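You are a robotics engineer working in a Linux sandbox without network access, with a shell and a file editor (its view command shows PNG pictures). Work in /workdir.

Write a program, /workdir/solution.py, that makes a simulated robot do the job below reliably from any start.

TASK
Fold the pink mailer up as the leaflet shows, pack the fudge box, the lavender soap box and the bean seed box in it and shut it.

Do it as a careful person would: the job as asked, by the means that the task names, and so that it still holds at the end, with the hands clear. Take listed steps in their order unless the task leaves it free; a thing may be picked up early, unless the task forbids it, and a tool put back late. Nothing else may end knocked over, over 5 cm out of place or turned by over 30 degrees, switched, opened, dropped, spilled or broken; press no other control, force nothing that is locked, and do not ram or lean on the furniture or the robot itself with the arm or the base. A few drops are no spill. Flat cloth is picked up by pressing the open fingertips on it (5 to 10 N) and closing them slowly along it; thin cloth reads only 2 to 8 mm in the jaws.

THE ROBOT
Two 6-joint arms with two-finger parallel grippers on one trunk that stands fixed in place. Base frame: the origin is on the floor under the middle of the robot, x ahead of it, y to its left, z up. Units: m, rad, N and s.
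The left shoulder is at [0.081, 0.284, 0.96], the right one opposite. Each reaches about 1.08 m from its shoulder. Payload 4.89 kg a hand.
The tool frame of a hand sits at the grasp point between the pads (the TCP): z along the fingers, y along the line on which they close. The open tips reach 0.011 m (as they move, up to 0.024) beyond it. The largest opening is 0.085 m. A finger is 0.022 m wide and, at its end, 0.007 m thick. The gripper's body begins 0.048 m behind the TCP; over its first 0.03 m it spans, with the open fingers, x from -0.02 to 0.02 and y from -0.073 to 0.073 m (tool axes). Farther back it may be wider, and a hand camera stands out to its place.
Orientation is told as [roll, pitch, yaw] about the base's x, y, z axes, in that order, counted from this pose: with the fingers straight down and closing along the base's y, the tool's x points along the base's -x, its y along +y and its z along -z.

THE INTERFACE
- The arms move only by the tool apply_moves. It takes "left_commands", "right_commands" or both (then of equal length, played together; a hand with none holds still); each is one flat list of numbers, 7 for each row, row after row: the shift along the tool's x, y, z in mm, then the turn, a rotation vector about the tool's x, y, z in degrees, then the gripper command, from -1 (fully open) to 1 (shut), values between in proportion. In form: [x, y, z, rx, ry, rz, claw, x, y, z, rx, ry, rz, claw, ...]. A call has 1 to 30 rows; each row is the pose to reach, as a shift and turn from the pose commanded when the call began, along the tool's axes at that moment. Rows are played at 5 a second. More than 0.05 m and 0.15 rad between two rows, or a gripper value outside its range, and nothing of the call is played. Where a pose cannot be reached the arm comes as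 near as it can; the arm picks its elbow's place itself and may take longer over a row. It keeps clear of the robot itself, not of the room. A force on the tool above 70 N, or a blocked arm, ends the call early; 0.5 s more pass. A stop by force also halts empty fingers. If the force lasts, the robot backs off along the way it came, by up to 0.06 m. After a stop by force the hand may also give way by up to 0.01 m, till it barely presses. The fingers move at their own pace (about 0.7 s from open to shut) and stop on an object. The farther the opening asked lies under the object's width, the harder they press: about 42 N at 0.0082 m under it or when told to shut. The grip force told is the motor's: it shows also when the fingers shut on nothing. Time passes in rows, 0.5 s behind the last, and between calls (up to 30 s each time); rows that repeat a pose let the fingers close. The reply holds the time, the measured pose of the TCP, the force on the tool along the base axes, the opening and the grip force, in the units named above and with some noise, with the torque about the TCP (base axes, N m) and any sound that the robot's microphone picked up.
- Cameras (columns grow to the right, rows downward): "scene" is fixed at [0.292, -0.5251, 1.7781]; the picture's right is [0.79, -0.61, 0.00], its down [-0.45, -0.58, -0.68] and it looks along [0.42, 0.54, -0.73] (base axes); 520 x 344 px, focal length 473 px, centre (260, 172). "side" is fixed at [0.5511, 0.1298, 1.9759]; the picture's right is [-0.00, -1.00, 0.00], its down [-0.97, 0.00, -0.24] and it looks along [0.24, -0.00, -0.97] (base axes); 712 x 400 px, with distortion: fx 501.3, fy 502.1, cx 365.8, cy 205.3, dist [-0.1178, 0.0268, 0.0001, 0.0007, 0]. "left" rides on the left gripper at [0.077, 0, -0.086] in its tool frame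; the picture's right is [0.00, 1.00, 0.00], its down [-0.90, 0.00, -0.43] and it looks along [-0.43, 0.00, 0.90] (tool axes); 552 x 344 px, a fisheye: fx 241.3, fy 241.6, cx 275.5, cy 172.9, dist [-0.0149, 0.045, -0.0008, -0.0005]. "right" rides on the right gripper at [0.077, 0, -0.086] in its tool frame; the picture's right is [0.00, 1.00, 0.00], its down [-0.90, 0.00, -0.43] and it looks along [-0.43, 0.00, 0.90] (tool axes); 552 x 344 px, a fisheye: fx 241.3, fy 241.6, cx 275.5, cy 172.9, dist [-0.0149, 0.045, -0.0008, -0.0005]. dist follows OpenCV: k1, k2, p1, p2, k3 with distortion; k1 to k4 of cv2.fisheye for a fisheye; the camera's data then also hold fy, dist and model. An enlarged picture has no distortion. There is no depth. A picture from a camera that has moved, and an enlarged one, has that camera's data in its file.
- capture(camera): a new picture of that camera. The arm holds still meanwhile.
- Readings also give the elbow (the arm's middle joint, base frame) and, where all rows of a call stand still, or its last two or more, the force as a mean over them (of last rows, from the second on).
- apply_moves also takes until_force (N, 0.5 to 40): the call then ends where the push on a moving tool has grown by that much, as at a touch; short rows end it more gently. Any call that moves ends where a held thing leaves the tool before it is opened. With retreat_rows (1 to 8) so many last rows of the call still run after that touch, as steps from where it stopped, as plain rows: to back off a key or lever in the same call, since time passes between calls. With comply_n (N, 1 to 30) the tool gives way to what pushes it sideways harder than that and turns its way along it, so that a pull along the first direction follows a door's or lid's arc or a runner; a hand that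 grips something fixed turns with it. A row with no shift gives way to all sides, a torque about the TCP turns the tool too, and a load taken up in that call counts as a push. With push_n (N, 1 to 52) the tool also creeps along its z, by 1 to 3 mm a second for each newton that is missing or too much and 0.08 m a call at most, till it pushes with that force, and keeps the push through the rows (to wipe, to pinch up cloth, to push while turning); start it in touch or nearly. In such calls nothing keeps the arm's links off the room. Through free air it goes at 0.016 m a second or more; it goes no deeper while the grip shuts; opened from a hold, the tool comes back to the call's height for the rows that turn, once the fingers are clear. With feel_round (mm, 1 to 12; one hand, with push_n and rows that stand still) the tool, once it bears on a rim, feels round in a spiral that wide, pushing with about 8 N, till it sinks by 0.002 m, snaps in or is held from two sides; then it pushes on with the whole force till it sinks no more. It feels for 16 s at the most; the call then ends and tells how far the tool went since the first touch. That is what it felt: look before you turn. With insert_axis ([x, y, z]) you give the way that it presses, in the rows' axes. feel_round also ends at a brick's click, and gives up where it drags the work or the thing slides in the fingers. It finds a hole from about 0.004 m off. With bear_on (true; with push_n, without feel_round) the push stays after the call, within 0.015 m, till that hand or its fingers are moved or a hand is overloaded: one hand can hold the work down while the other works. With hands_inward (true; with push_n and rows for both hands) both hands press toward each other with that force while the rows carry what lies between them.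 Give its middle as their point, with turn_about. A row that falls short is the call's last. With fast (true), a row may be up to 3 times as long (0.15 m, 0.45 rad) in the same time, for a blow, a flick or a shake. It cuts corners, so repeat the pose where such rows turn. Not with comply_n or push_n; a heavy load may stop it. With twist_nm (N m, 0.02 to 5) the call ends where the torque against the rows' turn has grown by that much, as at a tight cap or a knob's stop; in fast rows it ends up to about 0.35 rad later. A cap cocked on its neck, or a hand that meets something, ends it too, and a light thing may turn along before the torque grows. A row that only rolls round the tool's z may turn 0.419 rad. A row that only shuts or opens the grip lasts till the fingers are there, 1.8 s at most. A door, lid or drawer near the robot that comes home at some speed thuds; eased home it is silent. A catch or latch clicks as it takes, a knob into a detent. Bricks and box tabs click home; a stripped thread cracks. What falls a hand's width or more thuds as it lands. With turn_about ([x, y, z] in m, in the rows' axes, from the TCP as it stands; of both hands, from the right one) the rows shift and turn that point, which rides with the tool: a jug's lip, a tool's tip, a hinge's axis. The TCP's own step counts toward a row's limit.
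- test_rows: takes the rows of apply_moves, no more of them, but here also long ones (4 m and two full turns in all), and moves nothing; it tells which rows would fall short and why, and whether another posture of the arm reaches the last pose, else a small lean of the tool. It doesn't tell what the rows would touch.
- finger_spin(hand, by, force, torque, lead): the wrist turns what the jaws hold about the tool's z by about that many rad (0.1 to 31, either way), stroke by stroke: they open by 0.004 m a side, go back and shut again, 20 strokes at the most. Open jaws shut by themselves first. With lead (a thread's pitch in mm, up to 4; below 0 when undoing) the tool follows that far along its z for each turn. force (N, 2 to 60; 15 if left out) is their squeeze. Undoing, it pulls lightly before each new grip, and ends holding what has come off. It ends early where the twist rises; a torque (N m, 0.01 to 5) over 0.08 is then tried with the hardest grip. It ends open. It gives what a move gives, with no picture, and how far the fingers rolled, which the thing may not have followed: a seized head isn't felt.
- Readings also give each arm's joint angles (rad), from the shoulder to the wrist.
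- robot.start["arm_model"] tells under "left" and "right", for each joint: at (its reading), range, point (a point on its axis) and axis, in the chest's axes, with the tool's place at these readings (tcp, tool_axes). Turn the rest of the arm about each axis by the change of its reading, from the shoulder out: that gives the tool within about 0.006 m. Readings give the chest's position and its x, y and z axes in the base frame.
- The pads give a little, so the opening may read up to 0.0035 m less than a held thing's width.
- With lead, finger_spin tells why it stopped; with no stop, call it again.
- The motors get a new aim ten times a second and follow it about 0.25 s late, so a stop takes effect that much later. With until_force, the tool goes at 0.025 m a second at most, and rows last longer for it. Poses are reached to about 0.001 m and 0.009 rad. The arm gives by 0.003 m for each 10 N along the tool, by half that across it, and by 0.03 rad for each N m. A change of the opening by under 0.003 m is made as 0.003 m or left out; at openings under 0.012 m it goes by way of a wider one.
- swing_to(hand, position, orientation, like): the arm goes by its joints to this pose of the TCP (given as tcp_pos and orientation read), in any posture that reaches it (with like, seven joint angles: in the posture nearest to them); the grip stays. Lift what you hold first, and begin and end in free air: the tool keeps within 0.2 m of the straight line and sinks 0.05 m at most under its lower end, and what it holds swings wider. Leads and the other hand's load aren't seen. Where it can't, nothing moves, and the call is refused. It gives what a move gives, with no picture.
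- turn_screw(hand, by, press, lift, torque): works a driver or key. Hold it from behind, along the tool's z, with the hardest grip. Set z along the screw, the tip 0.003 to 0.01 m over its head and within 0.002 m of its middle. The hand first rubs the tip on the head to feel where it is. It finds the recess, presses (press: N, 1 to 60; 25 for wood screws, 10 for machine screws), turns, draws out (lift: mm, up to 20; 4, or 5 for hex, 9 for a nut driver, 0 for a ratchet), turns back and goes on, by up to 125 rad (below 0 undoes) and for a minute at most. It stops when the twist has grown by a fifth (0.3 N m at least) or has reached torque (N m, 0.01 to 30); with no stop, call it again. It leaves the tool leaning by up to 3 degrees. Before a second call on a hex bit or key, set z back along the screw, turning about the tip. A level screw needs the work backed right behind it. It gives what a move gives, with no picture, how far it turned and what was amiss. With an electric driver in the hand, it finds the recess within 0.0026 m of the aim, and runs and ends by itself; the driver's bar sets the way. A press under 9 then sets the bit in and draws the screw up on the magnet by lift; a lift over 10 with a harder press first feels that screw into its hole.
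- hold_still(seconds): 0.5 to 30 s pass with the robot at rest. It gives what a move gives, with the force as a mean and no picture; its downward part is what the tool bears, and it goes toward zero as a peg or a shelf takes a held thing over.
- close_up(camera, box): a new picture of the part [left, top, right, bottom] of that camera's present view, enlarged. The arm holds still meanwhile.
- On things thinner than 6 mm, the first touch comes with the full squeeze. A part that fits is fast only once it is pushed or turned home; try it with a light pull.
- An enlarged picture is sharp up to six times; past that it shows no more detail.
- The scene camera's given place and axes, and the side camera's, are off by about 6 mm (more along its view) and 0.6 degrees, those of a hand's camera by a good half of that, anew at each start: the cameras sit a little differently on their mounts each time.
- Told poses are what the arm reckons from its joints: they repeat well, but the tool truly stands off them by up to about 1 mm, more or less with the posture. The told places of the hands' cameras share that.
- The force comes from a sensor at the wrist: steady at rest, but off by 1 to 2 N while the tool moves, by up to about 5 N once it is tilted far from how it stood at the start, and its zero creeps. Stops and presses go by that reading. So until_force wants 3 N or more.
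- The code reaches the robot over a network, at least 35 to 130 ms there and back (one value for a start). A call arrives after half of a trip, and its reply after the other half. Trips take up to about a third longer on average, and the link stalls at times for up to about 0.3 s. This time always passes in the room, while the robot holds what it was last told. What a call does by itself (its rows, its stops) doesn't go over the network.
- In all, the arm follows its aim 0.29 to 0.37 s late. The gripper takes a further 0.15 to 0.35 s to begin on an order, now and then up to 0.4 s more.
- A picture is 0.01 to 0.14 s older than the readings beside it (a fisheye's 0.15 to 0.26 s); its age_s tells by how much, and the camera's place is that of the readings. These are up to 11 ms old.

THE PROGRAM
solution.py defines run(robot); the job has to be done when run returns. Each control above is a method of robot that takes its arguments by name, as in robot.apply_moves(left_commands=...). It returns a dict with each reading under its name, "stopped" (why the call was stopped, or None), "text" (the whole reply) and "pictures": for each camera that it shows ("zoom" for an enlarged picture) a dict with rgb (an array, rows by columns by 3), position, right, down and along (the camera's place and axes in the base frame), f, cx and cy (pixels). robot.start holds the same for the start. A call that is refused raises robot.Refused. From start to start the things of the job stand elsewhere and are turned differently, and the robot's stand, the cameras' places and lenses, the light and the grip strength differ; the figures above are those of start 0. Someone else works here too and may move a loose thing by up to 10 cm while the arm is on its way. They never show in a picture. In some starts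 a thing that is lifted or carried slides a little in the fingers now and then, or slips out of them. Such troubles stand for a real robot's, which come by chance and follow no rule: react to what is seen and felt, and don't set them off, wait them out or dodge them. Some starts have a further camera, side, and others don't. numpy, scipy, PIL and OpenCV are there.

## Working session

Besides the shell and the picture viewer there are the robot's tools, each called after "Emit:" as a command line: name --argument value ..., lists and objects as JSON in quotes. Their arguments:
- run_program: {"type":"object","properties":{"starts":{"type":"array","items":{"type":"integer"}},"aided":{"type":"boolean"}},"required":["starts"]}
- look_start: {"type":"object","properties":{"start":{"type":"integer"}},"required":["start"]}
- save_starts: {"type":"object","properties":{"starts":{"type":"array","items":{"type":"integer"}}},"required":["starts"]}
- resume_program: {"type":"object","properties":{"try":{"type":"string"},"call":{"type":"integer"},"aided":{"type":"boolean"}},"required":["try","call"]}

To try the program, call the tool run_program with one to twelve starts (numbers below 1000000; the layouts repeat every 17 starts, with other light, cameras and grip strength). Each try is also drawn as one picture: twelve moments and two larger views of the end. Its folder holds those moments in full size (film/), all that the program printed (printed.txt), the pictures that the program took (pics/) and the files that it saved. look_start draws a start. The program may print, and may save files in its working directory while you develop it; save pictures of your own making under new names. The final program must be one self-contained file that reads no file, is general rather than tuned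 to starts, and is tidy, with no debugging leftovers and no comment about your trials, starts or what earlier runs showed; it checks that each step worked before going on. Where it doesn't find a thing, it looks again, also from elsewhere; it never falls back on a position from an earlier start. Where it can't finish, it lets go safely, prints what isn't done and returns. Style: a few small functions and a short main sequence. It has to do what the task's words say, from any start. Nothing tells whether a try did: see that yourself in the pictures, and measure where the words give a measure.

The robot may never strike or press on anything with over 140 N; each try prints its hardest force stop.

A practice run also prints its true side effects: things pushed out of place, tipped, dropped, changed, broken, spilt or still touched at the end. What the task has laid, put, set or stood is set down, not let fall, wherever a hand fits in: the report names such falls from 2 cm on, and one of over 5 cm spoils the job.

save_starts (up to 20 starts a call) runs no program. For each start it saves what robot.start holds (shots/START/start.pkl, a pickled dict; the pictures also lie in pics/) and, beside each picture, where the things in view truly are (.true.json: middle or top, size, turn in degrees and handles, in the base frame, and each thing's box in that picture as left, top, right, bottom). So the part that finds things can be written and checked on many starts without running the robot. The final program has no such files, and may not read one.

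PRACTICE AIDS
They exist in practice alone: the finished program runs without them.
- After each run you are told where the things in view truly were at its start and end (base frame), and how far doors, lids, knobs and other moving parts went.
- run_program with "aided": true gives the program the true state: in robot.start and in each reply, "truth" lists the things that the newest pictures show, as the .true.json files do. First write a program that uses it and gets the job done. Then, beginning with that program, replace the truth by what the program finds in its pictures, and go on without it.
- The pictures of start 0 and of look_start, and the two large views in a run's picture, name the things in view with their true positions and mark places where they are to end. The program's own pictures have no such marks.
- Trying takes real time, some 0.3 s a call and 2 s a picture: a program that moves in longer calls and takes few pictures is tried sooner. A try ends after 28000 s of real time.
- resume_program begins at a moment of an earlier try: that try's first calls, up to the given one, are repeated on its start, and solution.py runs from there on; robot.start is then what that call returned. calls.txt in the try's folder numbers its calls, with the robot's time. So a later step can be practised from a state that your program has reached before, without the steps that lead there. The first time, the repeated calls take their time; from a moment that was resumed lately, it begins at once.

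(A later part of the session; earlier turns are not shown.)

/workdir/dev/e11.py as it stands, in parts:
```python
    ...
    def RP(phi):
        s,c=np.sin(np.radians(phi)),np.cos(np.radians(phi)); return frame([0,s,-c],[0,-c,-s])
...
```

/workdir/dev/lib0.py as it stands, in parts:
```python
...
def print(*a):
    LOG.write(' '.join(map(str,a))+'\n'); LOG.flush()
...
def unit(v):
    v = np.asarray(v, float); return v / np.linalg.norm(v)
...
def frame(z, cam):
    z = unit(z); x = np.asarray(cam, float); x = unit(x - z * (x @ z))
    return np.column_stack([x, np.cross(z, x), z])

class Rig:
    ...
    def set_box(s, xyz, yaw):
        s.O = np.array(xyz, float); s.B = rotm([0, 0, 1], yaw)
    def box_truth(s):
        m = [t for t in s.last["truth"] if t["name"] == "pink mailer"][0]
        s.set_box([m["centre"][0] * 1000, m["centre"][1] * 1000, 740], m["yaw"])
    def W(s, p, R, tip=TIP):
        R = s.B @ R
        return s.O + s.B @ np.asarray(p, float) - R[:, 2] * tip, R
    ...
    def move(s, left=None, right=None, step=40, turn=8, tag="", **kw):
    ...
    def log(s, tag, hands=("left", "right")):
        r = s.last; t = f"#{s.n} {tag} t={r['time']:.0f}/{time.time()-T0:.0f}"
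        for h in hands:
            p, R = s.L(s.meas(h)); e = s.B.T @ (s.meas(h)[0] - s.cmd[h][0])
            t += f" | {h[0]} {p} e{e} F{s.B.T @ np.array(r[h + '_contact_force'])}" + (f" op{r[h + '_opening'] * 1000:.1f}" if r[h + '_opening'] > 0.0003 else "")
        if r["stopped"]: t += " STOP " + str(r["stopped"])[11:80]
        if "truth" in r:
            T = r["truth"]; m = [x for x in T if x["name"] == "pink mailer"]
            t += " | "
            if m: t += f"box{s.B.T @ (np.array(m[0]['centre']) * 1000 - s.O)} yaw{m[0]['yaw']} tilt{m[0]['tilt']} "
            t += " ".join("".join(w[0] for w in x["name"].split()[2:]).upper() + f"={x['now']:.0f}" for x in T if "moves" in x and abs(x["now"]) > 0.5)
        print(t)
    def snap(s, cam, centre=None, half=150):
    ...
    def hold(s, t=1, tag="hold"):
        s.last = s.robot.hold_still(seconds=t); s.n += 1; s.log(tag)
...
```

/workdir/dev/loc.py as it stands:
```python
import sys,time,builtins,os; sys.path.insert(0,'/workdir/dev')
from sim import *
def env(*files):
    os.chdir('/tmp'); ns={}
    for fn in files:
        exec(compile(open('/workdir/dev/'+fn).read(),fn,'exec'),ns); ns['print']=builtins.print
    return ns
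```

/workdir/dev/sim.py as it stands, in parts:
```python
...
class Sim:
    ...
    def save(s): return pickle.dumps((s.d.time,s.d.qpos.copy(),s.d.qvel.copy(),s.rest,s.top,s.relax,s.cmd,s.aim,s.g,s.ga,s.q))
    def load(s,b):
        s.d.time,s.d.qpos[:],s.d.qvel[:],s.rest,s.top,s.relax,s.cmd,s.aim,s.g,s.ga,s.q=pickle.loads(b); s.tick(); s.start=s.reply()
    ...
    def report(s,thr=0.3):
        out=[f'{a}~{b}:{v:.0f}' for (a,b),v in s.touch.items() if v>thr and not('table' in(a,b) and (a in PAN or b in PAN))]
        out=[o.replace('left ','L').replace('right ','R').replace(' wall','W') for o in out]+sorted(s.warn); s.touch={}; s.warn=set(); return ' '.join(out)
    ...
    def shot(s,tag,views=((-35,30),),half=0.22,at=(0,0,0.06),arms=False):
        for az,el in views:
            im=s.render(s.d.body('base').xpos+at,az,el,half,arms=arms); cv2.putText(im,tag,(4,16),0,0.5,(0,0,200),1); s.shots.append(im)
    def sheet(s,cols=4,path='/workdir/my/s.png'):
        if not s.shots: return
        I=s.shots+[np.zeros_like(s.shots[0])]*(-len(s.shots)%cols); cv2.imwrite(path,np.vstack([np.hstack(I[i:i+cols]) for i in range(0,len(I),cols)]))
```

```bash
cd /workdir/dev; cat > c1.py <<'E'
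U, V, Z = np.eye(3)
EDGE = -35
def sc(a): return np.sin(np.radians(a)), np.cos(np.radians(a))
def reach(w): return -33 + np.sqrt(57.5 ** 2 - (w / 2 - 5.7) ** 2)
def HAND(s): return "right" if s > 0 else "left"
def at(g, p, R, w=0): return (*g.W(p, R, reach(w)), 1 - 2 * w / 85)
def go(g, s, way, **kw): return g.move(**{HAND(s): way}, **kw)
def lean(deg, toward, cam):
    """the body leans by deg toward a direction"""
    s, c = sc(deg); return frame(-s * np.array(toward, float) - c * Z, cam)
UP = frame(-Z, -V)
def press(g, s, u, v, R=UP, w=85, high=90, depth=13):
    go(g, s, [at(g, [u, v, high], R, w), at(g, [u, v, 10], R, w)])
    go(g, s, [at(g, [u, v, 3 - depth], R, w)], step=6, tag="press")
def rise(g, s, dz=100):
    p, R = g.cmd[HAND(s)]; return (p + dz * Z, R)

def back_wall(g):
    RH = lean(62, -V, -Z); RP = lean(50, U, Z)
    low = lambda v, z, w=85: at(g, np.array([0, v, z]) - 11 * RH[:, 0], RH, w)
    def push(b, rho=195):
        s, c = sc(b); n = -s * V + c * Z
        return at(g, np.array([62, 54, 1.4]) + rho * (c * V + s * Z) - n * (1.4 + 11 * abs(s) + 25 * max(c, 0) + 8 * max(-c, 0)), RP)
    g.move(left=[low(-100, 120), low(-100, 12)], right=[at(g, [150, 250, 120], RP), at(g, [150, 250, 12], RP)], tag="ready")
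    go(g, -1, [low(-100, -12)], step=5, tag="seesaw")
    go(g, 1, [at(g, [62, 250, 12], RP)], step=25, tag="under")
    go(g, -1, [low(-100, 10), low(-60, 25), low(0, 25)], step=12)
    go(g, -1, [low(0, -10)], step=6, tag="hold")
    go(g, 1, [push(b) for b in range(15, 101, 10)], step=20, tag="bw95")
    go(g, 1, [push(b) for b in (105, 115, 125, 135)], step=15, tag="bw135")
    g.hold(15)
    go(g, 1, [push(b) for b in range(125, 70, -10)] + [push(65), at(g, [230, 150, 200], RP)], tag="bw back")
    go(g, -1, [low(0, 15), low(-60, 120)], tag="free")

def front_wall(g):
    R = lean(60, -V, -Z)
    def push(a, r=54):
        s, c = sc(a); off = 1.4 + (62.3 - r) * max(0, np.tan(np.radians(30 - a)))
        return at(g, np.array([0, -54, 1.4]) + r * (s * Z - c * V) - off * (s * V + c * Z) + 11 * R[:, 0], R)
    g.move(left=[at(g, [-150, -60, 150], UP, 85), at(g, [0, 20, 120], UP, 85)], right=[at(g, [230, -60, 150], UP), at(g, [100, -170, 60], R), at(g, [0, -150, -25], R)])
    press(g, -1, 0, 22)
    go(g, 1, [push(a) for a in (-8, 10, 30, 50, 70, 90, 110, 130)], step=8, tag="fw130")
    g.hold(15)
    go(g, 1, [push(a) for a in (110, 90, 70, 50)] + [at(g, [150, -170, 80], R)], step=25, tag="fw back")

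def ears(g, s, wall=76):
    press(g, -s, -s * 45, 0)
    R = lean(40, s * U, -V); sw, cw = sc(wall)
    for t in (-1, 1):
        def push(gam, d=36, r=30):
            sg, cg = sc(gam); rad = t * cw * V + sw * Z; nin = -t * sw * V + cw * Z
            e, o = s * cg * U + sg * nin, s * sg * U - cg * nin
            return at(g, np.array([94.8 * s, 54 * t, 1.4]) + r * rad + d * e + o * (1.4 + 11 * abs(cg) + 5 * abs(sg)), R)
        go(g, s, [at(g, [s * 190, t * 100, 90], R), push(-25)])
        go(g, s, [push(x) for x in range(0, 146, 20)] + [push(148)], step=10, tag=f"ear {s} {t}")
        g.hold(2)
        go(g, s, [push(x) for x in (125, 100, 75, 50)] + [at(g, [s * 190, 0, 90], R)], step=25, tag="ear back")

def side(g, s):
    def raise_(a, v, tilt):
        R = lean(tilt, s * U, -V); sa, ca = sc(a)
        edge = np.array([98.3 * s, v, 1.4]) + 130 * (s * ca * U + sa * Z)
        return at(g, edge + 16 * R[:, 2] + 14 * np.cross(R[:, 2], V) * s * (1 if True else 0), R)
    go(g, s, [at(g, [s * 260, EDGE - 14, 60], lean(50, s * U, -V)), at(g, [s * 250, EDGE - 14, -24], lean(50, s * U, -V))])
    go(g, s, [raise_(-3, EDGE - 14, 50), raise_(5, EDGE - 14, 50), raise_(15, EDGE - 14, 50)], step=8, tag="under side")
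    go(g, s, [raise_(30, 0, 50), raise_(45, 0, 40), raise_(60, 0, 25), raise_(75, 0, 10), raise_(90, 0, 0)], step=15, tag="side up")
    def roll(rel, w, b=45):
        sa, ca = sc(rel); h = np.array([98.3 * s, 0, 64.3]) + 7 * (-s * sc(rel / 2)[0] * U + sc(rel / 2)[1] * Z)
        c = h + b * (ca * Z - s * sa * U) + 1.4 * (s * ca * U + sa * Z)
        back = np.interp(rel, [0, 25, 35, 90, 100], [13.5, 13.5, 6.5, 6.5, 0])
        return at(g, c + s * (w / 2 + back) * U - np.interp(rel, [0, 25, 35], [6, 6, 0]) * Z, UP, w)
    go(g, s, [roll(r, 0) for r in (10, 25, 40)], step=8, tag="roll40")
    go(g, s, [roll(55, 25), roll(70, 50), roll(85, 60)], step=8, tag="roll85")
    go(g, s, [roll(100, 56), roll(115, 49), roll(130, 42)], step=5, tag="roll130")
    go(g, s, [at(g, [s * (100.5 - w / 2), 0, 30], UP, w) for w in (35, 25, 18)], step=3, tag="roll165")
    go(g, s, [at(g, [s * 94.8, 0, 30], UP, w) for w in (14, 12, 10, 8, 8, 8)], tag="pinch")
    go(g, s, [at(g, [s * 94.8, 0, 30], UP, 30)] * 3, tag="open")
    go(g, s, [rise(g, s)], tag="off")
E
cat >> loc.py <<'E'
import re
def setup(*files,state=None,shots=None,views=((-35,30),),half=0.22,quiet=(),**kw):
    ns=env('lib0.py',*files); S=Sim((600,20),-90,565,**kw)
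    if state: S.load(open(f'/tmp/{state}.st','rb').read())
    Rig=ns['Rig']
    def log(g,tag,hands=('left','right')):
        if not tag: return
        r=g.last; m=r['truth'][0]; t=f"{tag} t={r['time']:.0f} "+' '.join(f"{h[0]}F{g.B.T@r[h+'_contact_force']}" for h in hands)+f" box{g.B.T@(m['centre']*1000-g.O)} y{m['yaw']} t{m['tilt']} "
        t+=" ".join("".join(w[0] for w in x["name"].split()[2:]).upper()+f"={x['now']:.0f}" for x in r['truth'] if "moves" in x and abs(x["now"])>2)
        print(t+(' STOP' if r['stopped'] else ''),'|',S.report())
        if shots is None or re.search(shots,tag): S.shot(tag,views,half)
    Rig.log=log; Rig.snap=lambda *a,**k:None
    g=Rig(S)
    for h in('left','right'): g.cmd[h]=(S.cmd[h][0]*1000,S.cmd[h][1]); g.grip[h]=S.g[h]
    g.box_truth()
    return ns,S,g
def keep(S,name): open(f'/tmp/{name}.st','wb').write(S.save())
E
python3 - <<'E' | cut -c1-250
import sys; sys.path.insert(0,'/workdir/dev')
from loc import *
ns,S,g=setup('c1.py',shots='seesaw|under|bw95|bw135|fw130|fw back',views=((-70,15),),half=0.3)
ns['back_wall'](g); keep(S,'bw'); ns['front_wall'](g); keep(S,'fw'); S.sheet(3)
E
```

```text
ready t=4 lF[0. 0. 0.] rF[0. 0. 0.] box[0.  0.  1.4] y-90.0 t0  | 
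seesaw t=5 lF[0.  0.2 0.7] box[ 0.  -1.   8.4] y-90.0 t11  | frontW~Lpad:1
under t=7 rF[ 0.1  0.  -0. ] box[-0.  -1.1  8.5] y-90.0 t11  | frontW~Lpad:1 Rlink~tuck:0
hold t=11 lF[-0.1 -0.3 30.6] box[-0.5 -0.7  1.4] y-89.5 t0 FW=-16 BW=8 L=6 | frontW~Lpad:1 Rlink~tuck:1 base~Lpad:27 frontW~Lcamera:6 Rpad~tuck:1
bw95 t=15 rF[ 0.1  1.5 -0.5] box[-0.7 -0.7  1.4] y-89.5 t0 FW=-16 BW=88 L=9 | base~Lpad:29 frontW~Lcamera:8 Rpad~tuck:5 Rbacking~tuck:4
bw135 t=18 rF[0.  1.3 0.5] box[-0.7 -0.7  1.4] y-89.5 t0 FW=-16 BW=128 L=8 | base~Lpad:27 frontW~Lcamera:6 Rbacking~tuck:1 Rpad~tuck:2
hold t=33 lF[-0.2 -1.4 30.3] rF[0.  1.1 0.6] box[-0.7 -0.7  1.4] y-89.5 t0 FW=-16 BW=128 L=8 | 
bw back t=36 rF[0. 0. 0.] box[-0.6 -0.7  1.4] y-89.5 t0 FW=-16 BW=75 | base~Lpad:28 frontW~Lcamera:6 Rpad~tuck:1 Rbacking~tuck:1
free t=37 lF[0. 0. 0.] box[-0.5  0.4  1.4] y-89.7 t0 FW=-5 BW=75 | base~Lpad:24 frontW~Lcamera:8
press t=45 lF[-0.  -0.  32.2] box[-0.5  0.4  1.4] y-89.7 t0 FW=-5 BW=74 | base~Lpad:32
fw130 t=51 rF[ 0.  -1.9  0.1] box[-0.5  0.5  1.4] y-89.7 t0 FW=81 BW=74 | base~Lpad:32 frontW~Rpad:6
hold t=66 lF[-0.   0.3 31.4] rF[ 0.  -1.9  0.2] box[-0.5  0.5  1.4] y-89.7 t0 FW=81 BW=74 | 
fw back t=69 rF[0. 0. 0.] box[-0.5  0.5  1.4] y-89.7 t0 FW=61 BW=74 | base~Lpad:31 frontW~Rpad:7
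```

View /workdir/my/s.png

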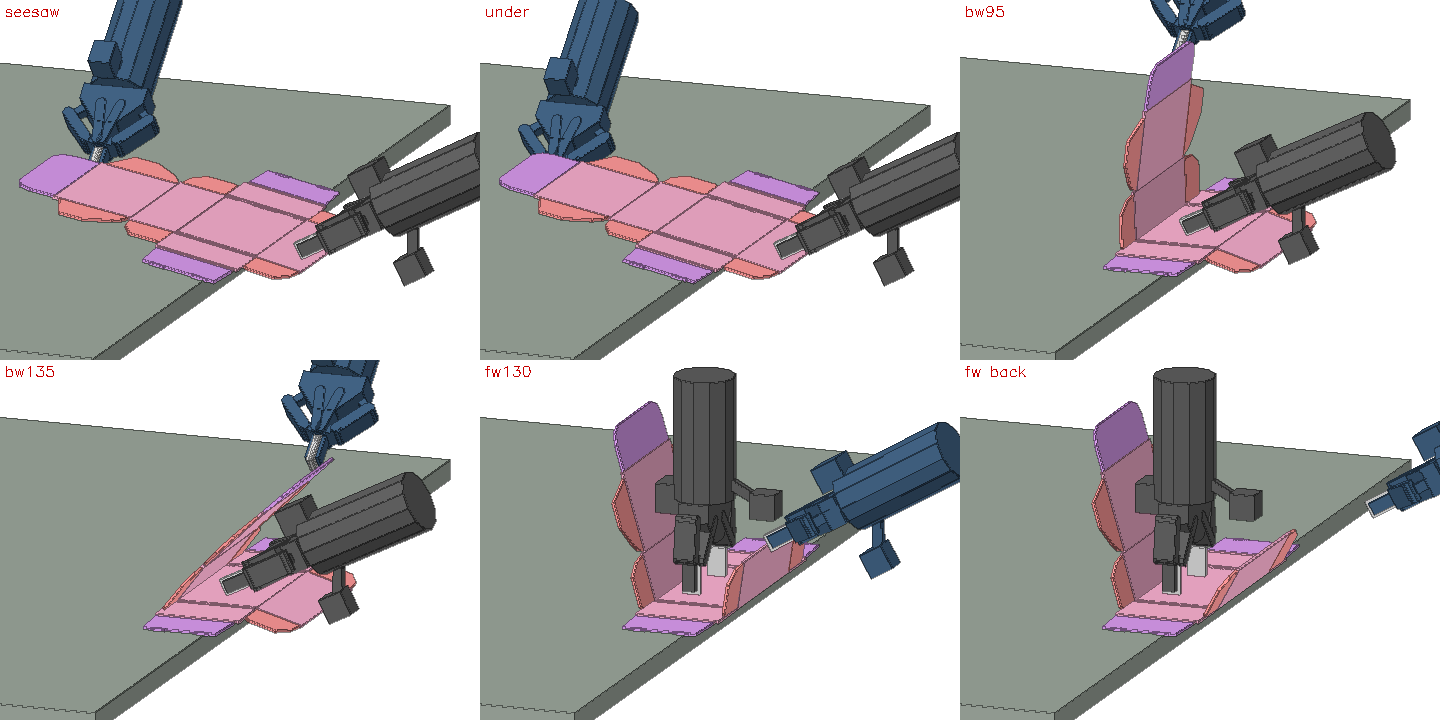

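```bash
cd /workdir/dev; sed -i 's/go(g, 1, \[push(a) for a in (-8, 10, 30, 50, 70, 90, 110, 130)\], step=8, tag="fw130")/for a in (-8, 10, 30, 50, 70, 90, 110, 130): go(g, 1, [push(a)], step=8, tag=f"fw{a}")/' c1.py; python3 - <<'E' | cut -c1-250
import sys; sys.path.insert(0,'/workdir/dev')
from loc import *
ns,S,g=setup('c1.py',state='bw',shots='fw(30|70|90|110|130)',views=((-90,0),),half=0.12)
ns['front_wall'](g); S.sheet(5)
E
```

```text
press t=45 lF[-0.  -0.  32.2] box[0.  0.  1.4] y-89.7 t0 FW=-5 BW=74 | base~Lpad:32
fw-8 t=47 rF[0. 0. 0.] box[0.  0.  1.4] y-89.7 t0 FW=-5 BW=74 | base~Lpad:32
fw10 t=48 rF[-0.  -0.3 -5. ] box[0.  0.  1.4] y-89.7 t0 FW=8 BW=74 | base~Lpad:32 frontW~Rpad:4
fw30 t=49 rF[-0.  -0.8 -4.1] box[0.  0.  1.4] y-89.7 t0 FW=28 BW=74 | base~Lpad:32 frontW~Rpad:6
fw50 t=50 rF[-0.  -3.  -3.6] box[0.  0.1 1.4] y-89.6 t0 FW=47 BW=74 | base~Lpad:32 frontW~Rpad:5
fw70 t=51 rF[-0.  -4.2 -2. ] box[0.  0.1 1.4] y-89.6 t0 FW=67 BW=74 | base~Lpad:32 frontW~Rpad:5
fw90 t=52 rF[-0.1 -4.6 -0.3] box[0.  0.1 1.4] y-89.6 t0 FW=87 BW=74 | base~Lpad:31 frontW~Rpad:5
fw110 t=53 rF[-0.1 -4.4  1.4] box[0.  0.2 1.4] y-89.6 t0 FW=107 BW=74 | base~Lpad:31 frontW~Rpad:5
fw130 t=55 rF[-0.  -1.7  0.3] box[0.  0.3 1.4] y-89.6 t0 FW=82 BW=74 | base~Lpad:31 frontW~Rpad:5
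hold t=70 lF[-0.   0.5 31.3] rF[-0.  -1.7  0.3] box[0.  0.3 1.4] y-89.6 t0 FW=81 BW=74 | 
fw back t=73 rF[0. 0. 0.] box[0.  0.3 1.4] y-89.6 t0 FW=63 BW=74 | base~Lpad:32 frontW~Rpad:5
```

View /workdir/my/s.png

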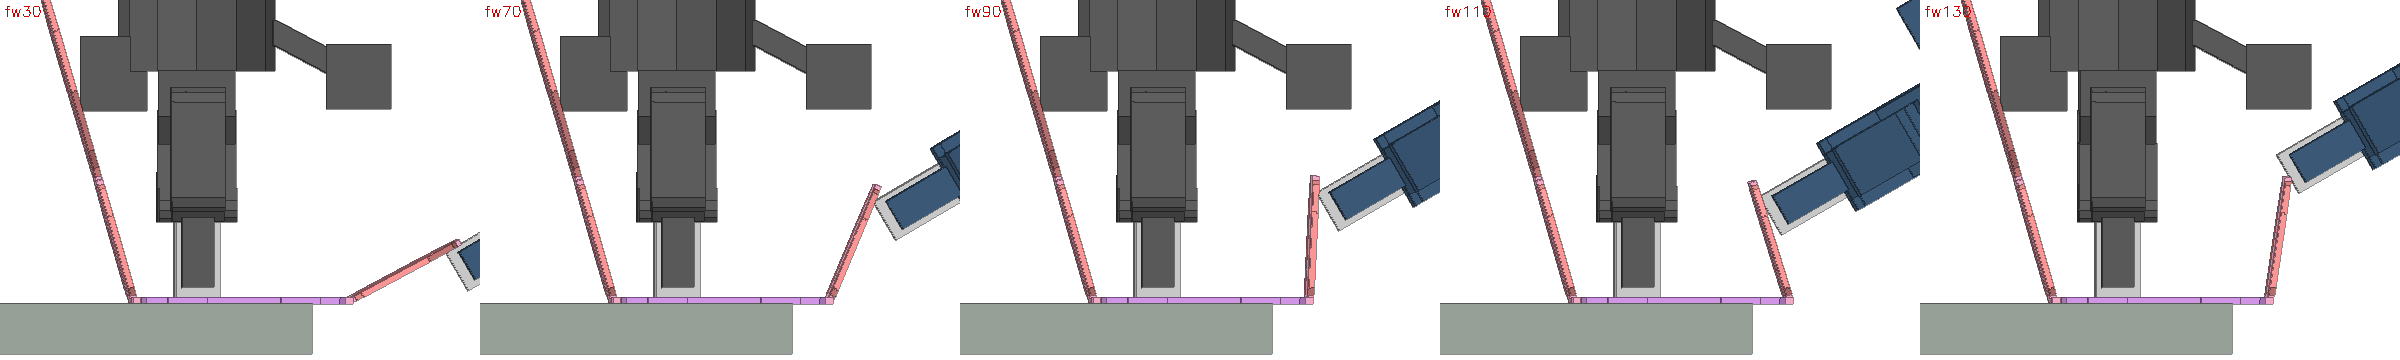

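```bash
cd /workdir/dev; python3 - <<'E'
s=open('c1.py').read()
s=s.replace('for a in (-8, 10, 30, 50, 70, 90, 110, 130): go(g, 1, [push(a)], step=8, tag=f"fw{a}")','go(g, 1, [push(a) for a in (-8, 10, 30, 50, 70, 90, 110, 130)], step=8, tag="fw130")')
s=s.replace("max(0, np.tan(np.radians(30 - a)))","np.tan(np.radians(max(0, 30 - a)))").replace("RH = lean(62","RH = lean(58").replace("low(0, ","low(-8, ")
open('c1.py','w').write(s)
E
python3 - <<'E' | cut -c1-250
import sys; sys.path.insert(0,'/workdir/dev')
from loc import *
ns,S,g=setup('c1.py',shots='ear ',views=((-20,40),),half=0.2)
ns['back_wall'](g); keep(S,'bw'); ns['front_wall'](g); keep(S,'fw'); 
ns['go'](g,-1,[ns['rise'](g,-1)]); ns['ears'](g,1); keep(S,'ears1')
S.sheet(4)
E
```

```text
ready t=4 lF[0. 0. 0.] rF[0. 0. 0.] box[0.  0.  1.4] y-90.0 t0  | 
seesaw t=5 lF[0.  0.2 0.7] box[ 0.  -1.   8.4] y-90.0 t11  | frontW~Lpad:1
under t=7 rF[0. 0. 0.] box[-0.  -1.1  8.4] y-89.9 t11  | frontW~Lpad:1 Rlink~tuck:0
hold t=11 lF[-0.4 -1.5 29.5] box[-0.7 -0.8  1.4] y-89.2 t0 BW=7 L=6 | frontW~Lpad:1 base~Lpad:30 Rpad~tuck:2
bw95 t=15 rF[ 0.1  1.5 -0.5] box[-0.9 -0.7  1.4] y-89.1 t0 BW=88 L=9 | base~Lpad:30 Rpad~tuck:6 Rbacking~tuck:4 frontW~Lcamera:1
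bw135 t=18 rF[0.1 1.3 0.5] box[-0.9 -0.7  1.4] y-89.1 t0 BW=128 L=8 | base~Lpad:29 frontW~Lcamera:1 Rbacking~tuck:2 Rpad~tuck:1
hold t=33 lF[-0.4 -0.8 29.3] rF[0.  1.1 0.6] box[-0.9 -0.7  1.4] y-89.1 t0 BW=128 L=8 | 
bw back t=36 rF[0. 0. 0.] box[-0.8 -0.7  1.4] y-89.1 t0 BW=75 | base~Lpad:29 frontW~Lcamera:2 Rpad~tuck:1 Rbacking~tuck:1
free t=37 lF[0. 0. 0.] box[-0.8 -0.7  1.4] y-89.1 t0 BW=75 | base~Lpad:26
press t=45 lF[-0.  -0.  32.2] box[-0.8 -0.7  1.4] y-89.1 t0 BW=73 | base~Lpad:32
fw130 t=51 rF[-1.7 -8.5  3.6] box[-0.7 -0.4  1.4] y-89.1 t0 FW=130 BW=74 | base~Lpad:32 frontW~Rpad:9
hold t=66 lF[ 0.1  0.5 31.4] rF[-1.6 -7.9  3.4] box[-0.7 -0.3  1.4] y-89.1 t0 FW=130 BW=74 | 
fw back t=69 rF[0. 0. 0.] box[-0.8 -0.3  1.4] y-89.1 t0 FW=78 BW=74 | base~Lpad:31 frontW~Rpad:8
press t=72 lF[-0.  -0.  32.3] box[-0.8 -0.3  1.4] y-89.1 t0 FW=78 BW=75 | base~Lpad:32
ear 1 -1 t=79 rF[2.5 1.  0.7] box[-0.9 -0.2  1.4] y-89.1 t0 FW=71 BW=75 RFE=140 | base~Lpad:32 Rfront ear~Rpad:5
hold t=81 lF[ 0.1  0.  31.5] rF[2.3 1.  0.7] box[-0.9 -0.3  1.4] y-89.1 t0 FW=71 BW=75 RFE=140 | 
ear back t=83 rF[0. 0. 0.] box[-0.9 -0.3  1.4] y-89.1 t0 FW=78 BW=75 RFE=79 | base~Lpad:32 Rfront ear~Rpad:3
ear 1 1 t=89 rF[16.6  0.9  3.8] box[-2.1  1.5  1.4] y-87.8 t0 FW=78 BW=74 RFE=79 RBE=126 RLW=9 | base~Lpad:32 Rcoupler~Rlid wing:16 Rback ear~Rpad:4 Rbackbox~Rlid wing:14
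hold t=91 lF[-3.3  1.8 31.3] rF[16.1  0.8  3.6] box[-2.3  1.6  1.4] y-87.7 t0 FW=78 BW=74 RFE=79 RBE=126 RLW=9 | 
ear back t=93 rF[0. 0. 0.] box[-2.1  1.6  1.4] y-87.8 t0 FW=78 BW=75 RFE=79 RBE=71 | base~Lpad:31 Rbackbox~Rlid wing:12 Rback ear~Rpad:3
```

View /workdir/my/s.png

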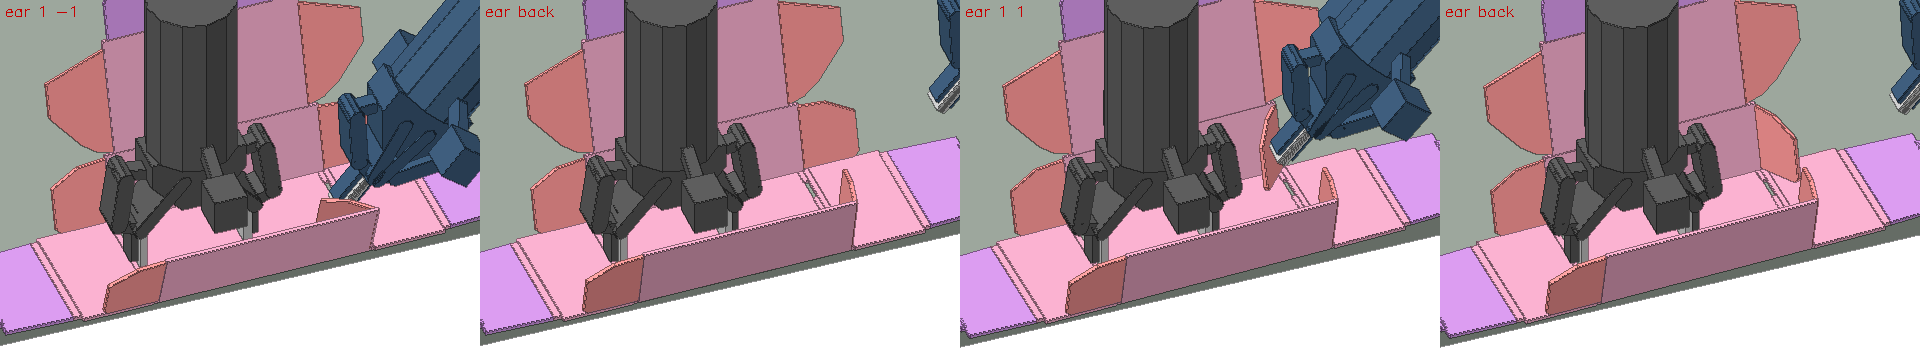

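```bash
cd /workdir/dev; python3 - <<'E'
s=open('c1.py').read()
s=s.replace('''    R = lean(40, s * U, -V); sw, cw = sc(wall)
    for t in (-1, 1):
        def push(gam, d=36, r=30):
''','''    sw, cw = sc(wall)
    for t in (1, -1):
        R = lean(52, s * U, -V)
        def push(gam, d=36, r=30):
            R = lean(52, unit(s * U - V * np.interp(gam, [60, 150], [0, 0.5]) * (t > 0)), -V)
''')
open('c1.py','w').write(s)
E
python3 - <<'E' | cut -c1-270
import sys; sys.path.insert(0,'/workdir/dev')
from loc import *
ns,S,g=setup('c1.py',state='fw',shots='side|roll|pinch|off',views=((0,8),),half=0.16)
go,rise,press,at,UP=[ns[k] for k in 'go rise press at UP'.split()]
go(g,-1,[rise(g,-1)]); ns['ears'](g,1); keep(S,'ears1')
go(g,-1,[rise(g,-1)]); press(g,-1,-100,0); keep(S,'pre_side')
ns['side'](g,1)
S.sheet(4)
E
```

```text
press t=72 lF[ 0.1 -0.  32.3] box[0.  0.  1.4] y-89.1 t0 FW=78 BW=75 | base~Lpad:32
ear 1 1 t=79 rF[ 2.6 -0.6  0.7] box[-0.1 -0.1  1.4] y-89.1 t0 FW=78 BW=71 RBE=133 | base~Lpad:32 Rback ear~Rpad:5 Lbackbox~lid:0
hold t=81 lF[ 0.2 -0.1 31.5] rF[ 2.5 -0.7  0.7] box[-0.2 -0.1  1.4] y-89.1 t0 FW=78 BW=71 RBE=133 | 
ear back t=83 rF[0. 0. 0.] box[-0.2 -0.1  1.4] y-89.1 t0 FW=78 BW=75 RBE=74 | base~Lpad:32 Rback ear~Rpad:3
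ear 1 -1 t=89 rF[2.5 0.9 0.7] box[-0.4 -0.1  1.4] y-89.1 t0 FW=72 BW=75 RFE=138 RBE=74 | base~Lpad:31 Rfront ear~Rpad:5
hold t=91 lF[ 0.   0.  31.3] rF[2.3 0.9 0.7] box[-0.4 -0.1  1.4] y-89.1 t0 FW=72 BW=75 RFE=138 RBE=74 | 
ear back t=93 rF[0. 0. 0.] box[-0.5 -0.1  1.4] y-89.1 t0 FW=78 BW=75 RFE=78 RBE=74 | base~Lpad:31 Rfront ear~Rpad:2
press t=97 lF[-0.4 -0.  32.2] box[-0.5 -0.1  1.4] y-89.1 t0 FW=78 BW=75 RFE=78 RBE=74 | base~Lpad:26 LouterW~Lpad:16
under side t=99 rF[-0.7 -0.   1.5] box[-0.5 -0.1  1.4] y-89.1 t0 FW=78 BW=75 RFE=78 RBE=74 STOP | base~Lpad:16 LouterW~Lpad:16 Rpad~table:63
side up t=103 rF[0. 0. 0.] box[-0.7 -0.   1.4] y-89.1 t0 FW=78 BW=75 RFE=78 RBE=74 | Rpad~table:2 base~Lpad:16 LouterW~Lpad:15
roll40 t=105 rF[0. 0. 0.] box[-0.7 -0.   1.4] y-89.1 t0 FW=78 BW=75 RFE=78 RBE=74 | base~Lpad:16 LouterW~Lpad:15
roll85 t=107 rF[0. 0. 0.] box[-0.7 -0.   1.4] y-89.1 t0 FW=78 BW=75 RFE=78 RBE=74 | base~Lpad:16 LouterW~Lpad:15
roll130 t=109 rF[0. 0. 0.] box[-0.7 -0.   1.4] y-89.1 t0 FW=78 BW=75 RFE=78 RBE=74 | base~Lpad:16 LouterW~Lpad:15
roll165 t=111 rF[-0.  0.  0.] box[-0.6 -0.1  1.4] y-89.0 t0 FW=78 BW=75 RFE=77 RBE=74 | base~Lpad:16 LouterW~Lpad:15 Rfront ear~Rpad:3
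pinch t=113 rF[0.1 0.5 0.3] box[-0.6 -0.1  1.4] y-89.0 t0 FW=77 BW=75 RFE=79 RBE=74 | base~Lpad:16 Rfront ear~Rpad:1 LouterW~Lpad:15
open t=114 rF[0. 0. 0.] box[-0.6 -0.1  1.4] y-89.0 t0 FW=78 BW=75 RFE=78 RBE=74 | base~Lpad:16 LouterW~Lpad:15
off t=115 rF[0. 0. 0.] box[-0.6 -0.1  1.4] y-89.0 t0 FW=78 BW=75 RFE=78 RBE=74 | base~Lpad:16 LouterW~Lpad:15
```

View /workdir/my/s.png

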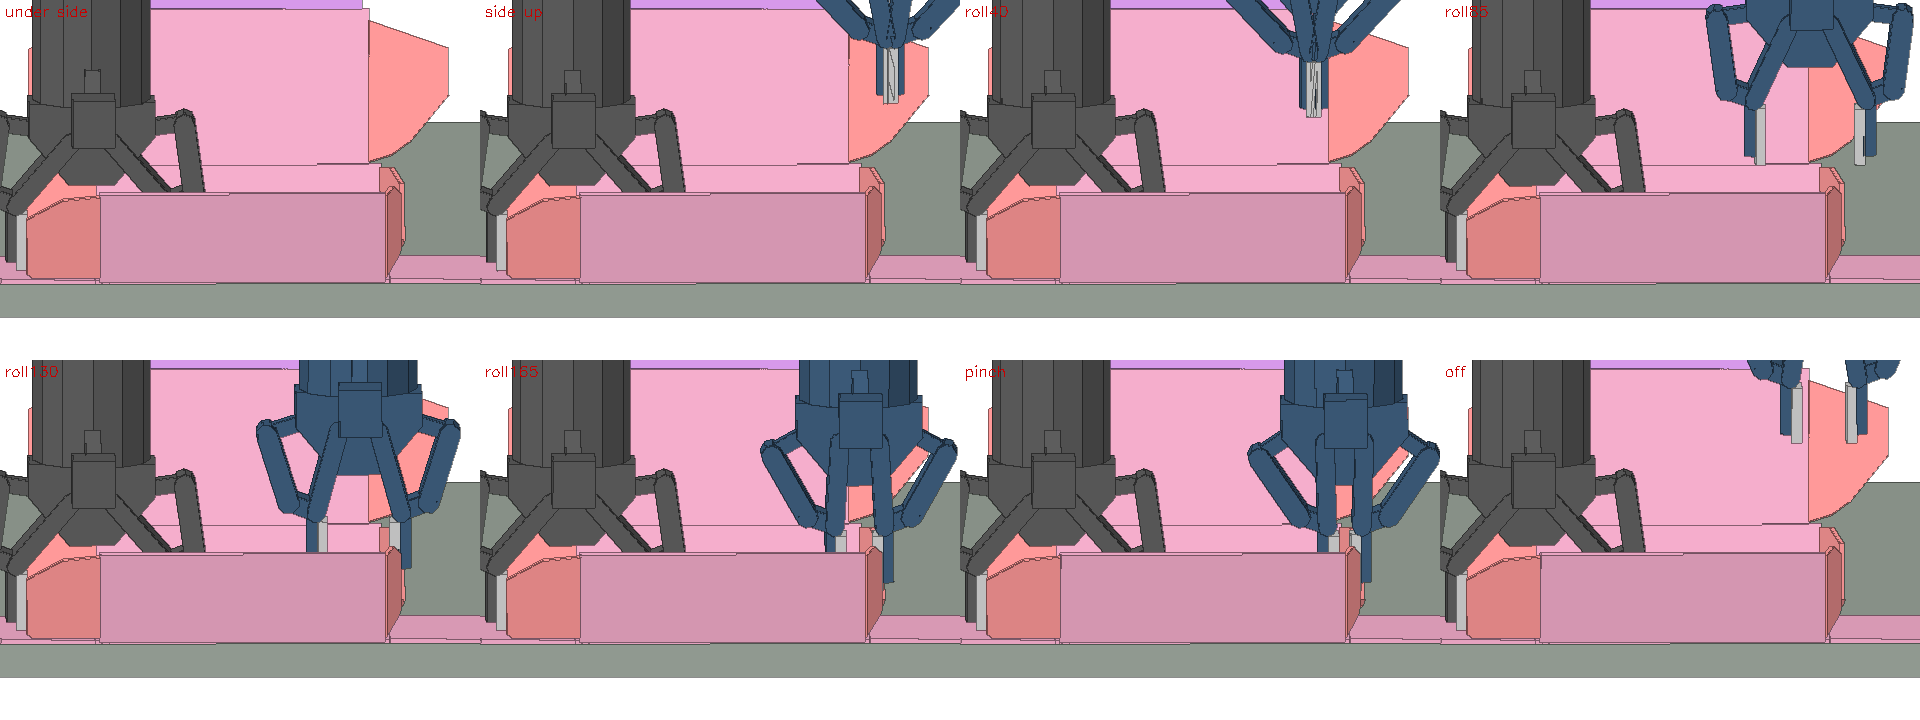

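```bash
cd /workdir/dev; python3 - <<'E'
s=open('c1.py').read()
s=s.replace("EDGE - 14","ve").replace("def side(g, s):\n","def side(g, s):\n    ve = (g.edge - 17 - g.O[0] - g.B[0, 0] * 228 * s) / g.B[0, 1]\n")
open('c1.py','w').write(s)
s=open('loc.py').read()
s=s.replace("Sim((600,20)","Sim((595,20)").replace("g.box_truth()","g.box_truth(); g.edge=565")
open('loc.py','w').write(s)
E
python3 - <<'E' | cut -c1-270 | tail -11
import sys; sys.path.insert(0,'/workdir/dev')
from loc import *
ns,S,g=setup('c1.py',shots='side|roll|pinch|off',views=((25,25),),half=0.16)
go,rise,press,at,UP=[ns[k] for k in 'go rise press at UP'.split()]
ns['back_wall'](g); keep(S,'bw'); g.box_truth(); ns['front_wall'](g); keep(S,'fw'); 
go(g,-1,[rise(g,-1)]); ns['ears'](g,1); keep(S,'ears1')
go(g,-1,[rise(g,-1)]); press(g,-1,-100,0); keep(S,'pre_side')
ns['side'](g,1)
S.sheet(4)
E
```

```text
ear back t=93 rF[0. 0. 0.] box[-0.4  0.3  1.4] y-89.5 t0 FW=77 BW=75 RFE=78 RBE=74 | base~Lpad:31 Rfront ear~Rpad:2
press t=97 lF[-0.4 -0.  32.2] box[-0.3  0.3  1.4] y-89.5 t0 FW=77 BW=75 RFE=78 RBE=74 | base~Lpad:26 LouterW~Lpad:16
under side t=101 rF[ 0.6 -0.  -0.8] box[-0.3  0.3  1.4] y-89.5 t0 FW=77 BW=75 RFE=78 RBE=74 ROW=8 RWT=5 RIW=4 | base~Lpad:16 LouterW~Lpad:16 Rlink~table:27 Rbacking~RinnerW:1
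side up t=105 rF[ 1.5 -0.4 -0.3] box[-2.9 17.5  1.4] y-81.5 t0 FW=76 BW=73 RFE=87 RBE=87 ROW=83 RWT=6 RIW=6 | base~Lpad:24 Rbacking~RinnerW:12 LouterW~Lpad:22 Rback ear~RouterW:1 Rfront ear~RouterW:0
roll40 t=106 rF[3.1 0.  0.5] box[-3.  17.3  1.4] y-81.6 t0 FW=77 BW=74 RFE=94 RBE=93 ROW=91 RWT=23 RIW=11 | base~Lpad:16 Rfront ear~RouterW:2 Rback ear~RouterW:2 Rbacking~RinnerW:3 LouterW~Lpad:15 RinnerW~Rpad:1
roll85 t=108 rF[ 0.1 -0.4  2.7] box[-3.  17.3  1.4] y-81.6 t0 FW=77 BW=75 RFE=88 RBE=88 ROW=86 RWT=74 RIW=11 | base~Lpad:22 Rbacking~RinnerW:7 RinnerW~Rpad:3 LouterW~Lpad:16 Rfront ear~RouterW:4 Rback ear~RouterW:3 Rback ear~Rwall top:4
roll130 t=110 rF[3.8 0.7 6.5] box[-3.  17.2  1.4] y-81.6 t0 FW=77 BW=75 RFE=93 RBE=96 ROW=91 RWT=77 RIW=52 | base~Lpad:19 Rfront ear~RouterW:0 Rback ear~RouterW:0 RinnerW~Rpad:4 LouterW~Lpad:15 Rback ear~Rwall top:8 Rfront ear~Rwall top:4 RouterW~Rpad:10
roll165 t=113 rF[1.6 1.4 3. ] box[-3.1 17.1  1.4] y-81.6 t0 FW=78 BW=76 RFE=89 RBE=92 ROW=90 RWT=75 RIW=95 | base~Lpad:16 Rfront ear~Rwall top:3 Rback ear~Rwall top:7 RouterW~Rpad:12 RinnerW~Rpad:4 LouterW~Lpad:15 Rfront ear~RouterW:0
pinch t=114 rF[ 2.5 -0.2  1.3] box[-3.1 16.9  1.4] y-81.7 t0 FW=78 BW=76 RFE=89 RBE=90 ROW=90 RWT=72 RIW=109 | base~Lpad:16 Rfront ear~Rwall top:1 Rback ear~Rwall top:6 Rback ear~RinnerW:2 RouterW~Rpad:45 RinnerW~Rpad:42 LouterW~Lpad:15 Rfront ear~RouterW:0
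open t=115 rF[-2.2 -0.6  1.8] box[-3.1 16.9  1.4] y-81.7 t0 FW=78 BW=76 RFE=89 RBE=89 ROW=88 RWT=69 RIW=94 | base~Lpad:16 Rfront ear~RouterW:1 Rback ear~RouterW:2 Rback ear~Rwall top:3 RouterW~Rpad:4 RinnerW~Rpad:4 LouterW~Lpad:15 Rfront ear~RinnerW:1 Rback ear~RinnerW:
off t=116 rF[0. 0. 0.] box[-3.  16.9  1.4] y-81.7 t0 FW=77 BW=75 RFE=78 RBE=75 ROW=51 RWT=42 RIW=62 | base~Lpad:16 Rfront ear~RouterW:1 Rfront ear~RinnerW:2 Rback ear~RouterW:4 Rback ear~RinnerW:6 RinnerW~Rpad:5 LouterW~Lpad:16
```

View /workdir/my/s.png

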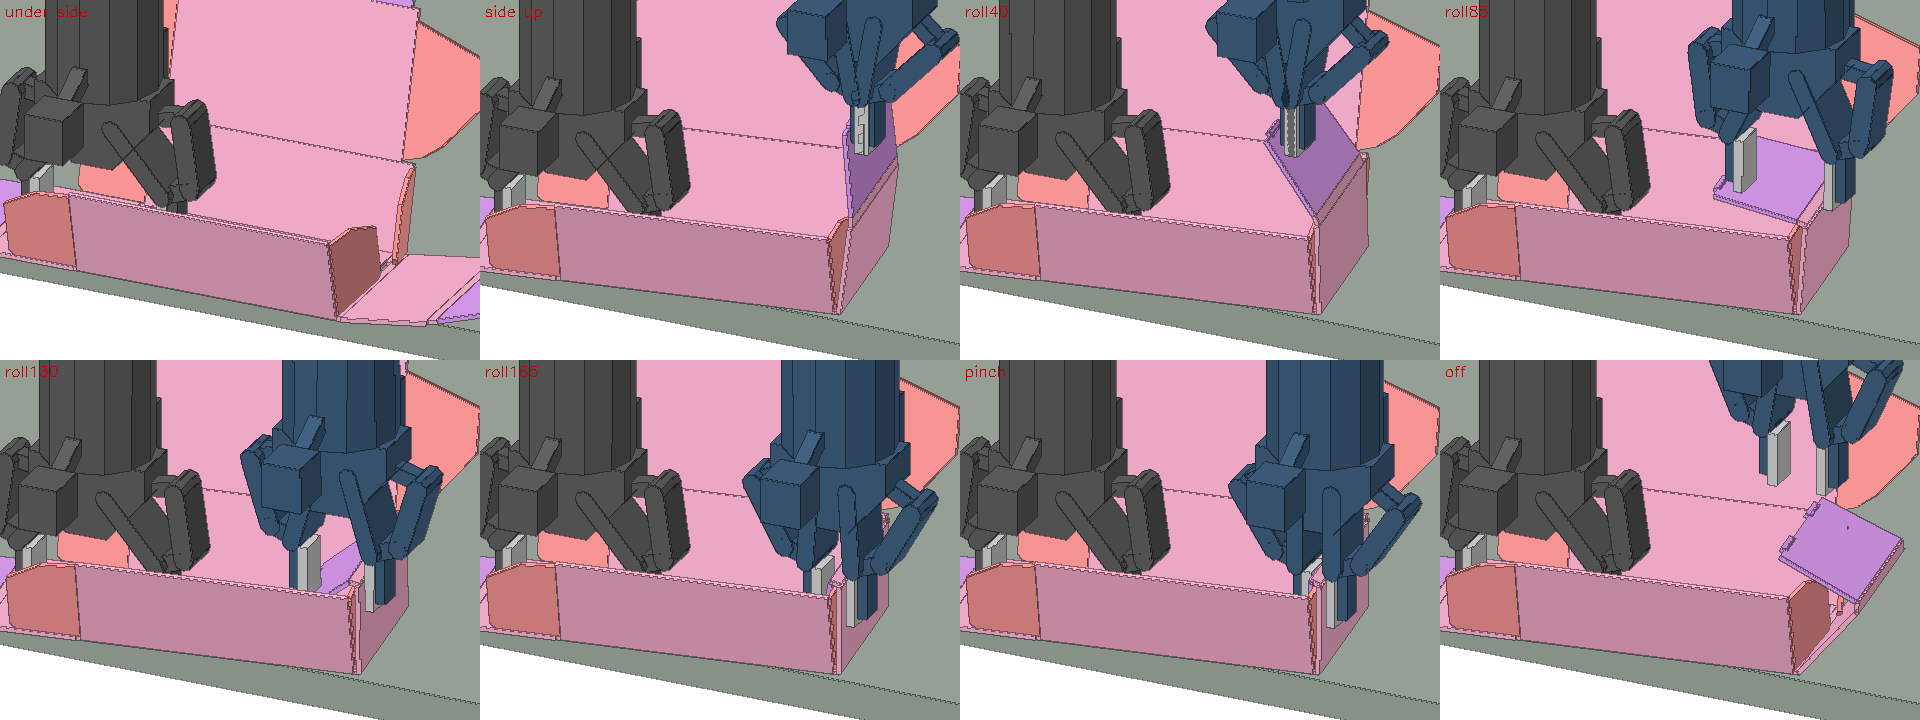

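```bash
cd /workdir/dev; python3 - <<'E'
s=open('c1.py').read()
s=s.replace('''def back_wall(g):''','''FINGER = np.array([(x * a, y * b, -z) for z in np.arange(0, 70, 1.5) for a in (1, -1) for b in (1, -1) for x, y in
                   ([(11, 6.5), (8, np.interp(z, [0, 5.7], [6.5, 13.5]))] if z < 39 else [(19.5, 13.5), (13.5, np.interp(z, [39, 47, 88], [13.5, 29, 63]))])])
def touch(g, R, spot, normal, out, margin):
    """the shut finger against a panel at spot, pushing along normal; the panel ends margin away along out"""
    P = FINGER @ R.T
    return at(g, spot - normal * (1.4 + (P[P @ out < margin] @ normal).max()), R)

def back_wall(g):''')
a=s.index("    def raise_"); b=s.index("    def roll(")
s=s[:a]+'''    def raise_(a, v, tilt, turn=0.0):
        R = lean(tilt, unit(s * U - turn * V), -V); sa, ca = sc(a); out = s * ca * U + sa * Z
        return touch(g, R, np.array([98.3 * s, v, 1.4]) + 112 * out, ca * Z - s * sa * U, out, 17.5)
    R = lean(55, unit(s * U - 0.45 * V), -V)
    go(g, s, [at(g, [s * 250, ve - 10, 60], R), at(g, [s * 245, ve - 10, -28], R)])
    go(g, s, [raise_(a, ve, 55, 0.45) for a in (-2, 5, 15, 30, 45)], step=10, tag="under side")
    go(g, s, [raise_(55, ve / 2, 50, 0.2), raise_(65, 0, 35), raise_(78, 0, 18), raise_(90, 0, 0)], step=15, tag="side up")
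'''+s[b:]
open('c1.py','w').write(s)
E
python3 - <<'E' | cut -c1-270 | tail -11
import sys; sys.path.insert(0,'/workdir/dev')
from loc import *
ns,S,g=setup('c1.py',state='pre_side',shots='xx')
ns['side'](g,1)
E
cat > e12.py <<'E'
def main(robot):
    g = Rig(robot); g.box_truth(); g.edge = 565
    RN = frame([0,0,-1],[0,-1,0])
    g.move(left=[at(g,[-195,70,30],RN),at(g,[-195,70,1],RN)], right=[at(g,[195,70,30],RN),at(g,[195,70,1],RN)], tag="above")
    O = g.O.copy(); a = [g.O + g.B @ [s*195,70,0] for s in (-1,1)]
    g.set_box([g.edge + 30, O[1] + 10, 740], -90)
    g.move(left=[at(g,[-195,60.7,1],RN),at(g,[-195,66,1],RN)], right=[at(g,[195,60.7,1],RN),at(g,[195,66,1],RN)], step=12, tag="push")
    g.move(left=[at(g,[-195,66,120],RN)], right=[at(g,[195,66,120],RN)], tag="up")
    g.box_truth(); g.snap("side",[0,50,0],300)
    back_wall(g); g.box_truth(); g.snap("scene",[0,0,50],200)
    front_wall(g); g.box_truth()
    go(g,-1,[rise(g,-1)]); ears(g,1); g.box_truth(); g.snap("scene",[0,0,50],200)
    go(g,-1,[rise(g,-1)]); press(g,-1,-100,0); g.box_truth()
    side(g,1); g.snap("right"); g.snap("scene",[60,0,50],130)
E
python3 - <<'E'
s=open('/workdir/dev/lib0.py').read()
s=s.replace('''        if "truth" in r:
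            T =''','''        snd = [l for l in r["text"].split("\\n") if re.search("sound|click|thud|heard|crack", l)]
        if snd: t += " SOUND " + " ".join(snd)[:120]
        if "truth" in r:
            T =''')
open('/workdir/dev/lib0.py','w').write(s)
E
./mk lib0.py c1.py e12.py
```

```text
under side t=104 rF[ 0.6 -0.1 -1.4] box[-0.   0.2  1.4] y-89.5 t0 FW=77 BW=75 RFE=78 RBE=74 ROW=37 RWT=6 RIW=5 | base~Lpad:18 LouterW~Lpad:16 Rbackbox~table:25 Rbacking~RinnerW:4
side up t=107 rF[ 1.4 -0.2 -0.3] box[-0.   0.3  1.4] y-89.4 t0 FW=76 BW=73 RFE=87 RBE=86 ROW=82 RWT=6 RIW=5 | base~Lpad:16 Rbacking~RinnerW:2 LouterW~Lpad:15 Rback ear~RouterW:0
roll40 t=109 rF[ 3.  -0.   0.4] box[-0.1  0.2  1.4] y-89.4 t0 FW=77 BW=74 RFE=93 RBE=93 ROW=91 RWT=22 RIW=11 | base~Lpad:16 Rfront ear~RouterW:2 Rback ear~RouterW:5 Rbacking~RinnerW:4 LouterW~Lpad:16 Rback ear~Rwall top:4
roll85 t=110 rF[ 0.  -0.   2.8] box[-0.1  0.2  1.4] y-89.5 t0 FW=77 BW=75 RFE=88 RBE=88 ROW=86 RWT=73 RIW=12 | base~Lpad:20 Rfront ear~RouterW:2 Rback ear~RouterW:11 Rback ear~Rwall top:19 Rbacking~RinnerW:3 LouterW~Lpad:16 RinnerW~Rpad:3
roll130 t=113 rF[ 1.9 -0.   5. ] box[-0.1  0.2  1.4] y-89.5 t0 FW=78 BW=75 RFE=89 RBE=92 ROW=90 RWT=78 RIW=50 | base~Lpad:17 Rfront ear~RouterW:0 Rback ear~RouterW:0 RinnerW~Rpad:4 LouterW~Lpad:26 Rback ear~Rwall top:10 Rfront ear~Rwall top:4 RouterW~Rpad:8
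roll165 t=115 rF[ 0.2 -0.   1.6] box[-0.1  0.2  1.4] y-89.5 t0 FW=78 BW=76 RFE=89 RBE=89 ROW=89 RWT=76 RIW=90 | base~Lpad:16 Rfront ear~Rwall top:5 Rback ear~Rwall top:11 RouterW~Rpad:9 RinnerW~Rpad:5 LouterW~Lpad:15 Rfront ear~RouterW:1 Rback ear~RouterW:1
pinch t=117 rF[ 1.3 -0.   0.9] box[-0.2  0.2  1.4] y-89.5 t0 FW=78 BW=76 RFE=89 RBE=90 ROW=90 RWT=75 RIW=105 | base~Lpad:16 Rfront ear~RouterW:1 Rback ear~Rwall top:4 RouterW~Rpad:12 RinnerW~Rpad:11 LouterW~Lpad:15 Rfront ear~RinnerW:1 Rback ear~RinnerW:1 Rback ear~Rout
open t=118 rF[-2.1 -0.   2.1] box[-0.1  0.2  1.4] y-89.5 t0 FW=78 BW=76 RFE=89 RBE=88 ROW=88 RWT=70 RIW=91 | base~Lpad:16 Rfront ear~RouterW:1 Rfront ear~RinnerW:2 Rback ear~RouterW:2 Rback ear~Rwall top:1 Rback ear~RinnerW:3 RinnerW~Rpad:4 LouterW~Lpad:15
off t=119 rF[0. 0. 0.] box[-0.1  0.2  1.4] y-89.5 t0 FW=77 BW=75 RFE=78 RBE=75 ROW=51 RWT=43 RIW=60 | base~Lpad:16 Rfront ear~RouterW:1 Rfront ear~RinnerW:2 Rback ear~RouterW:3 Rback ear~RinnerW:5 RinnerW~Rpad:4 LouterW~Lpad:15
```

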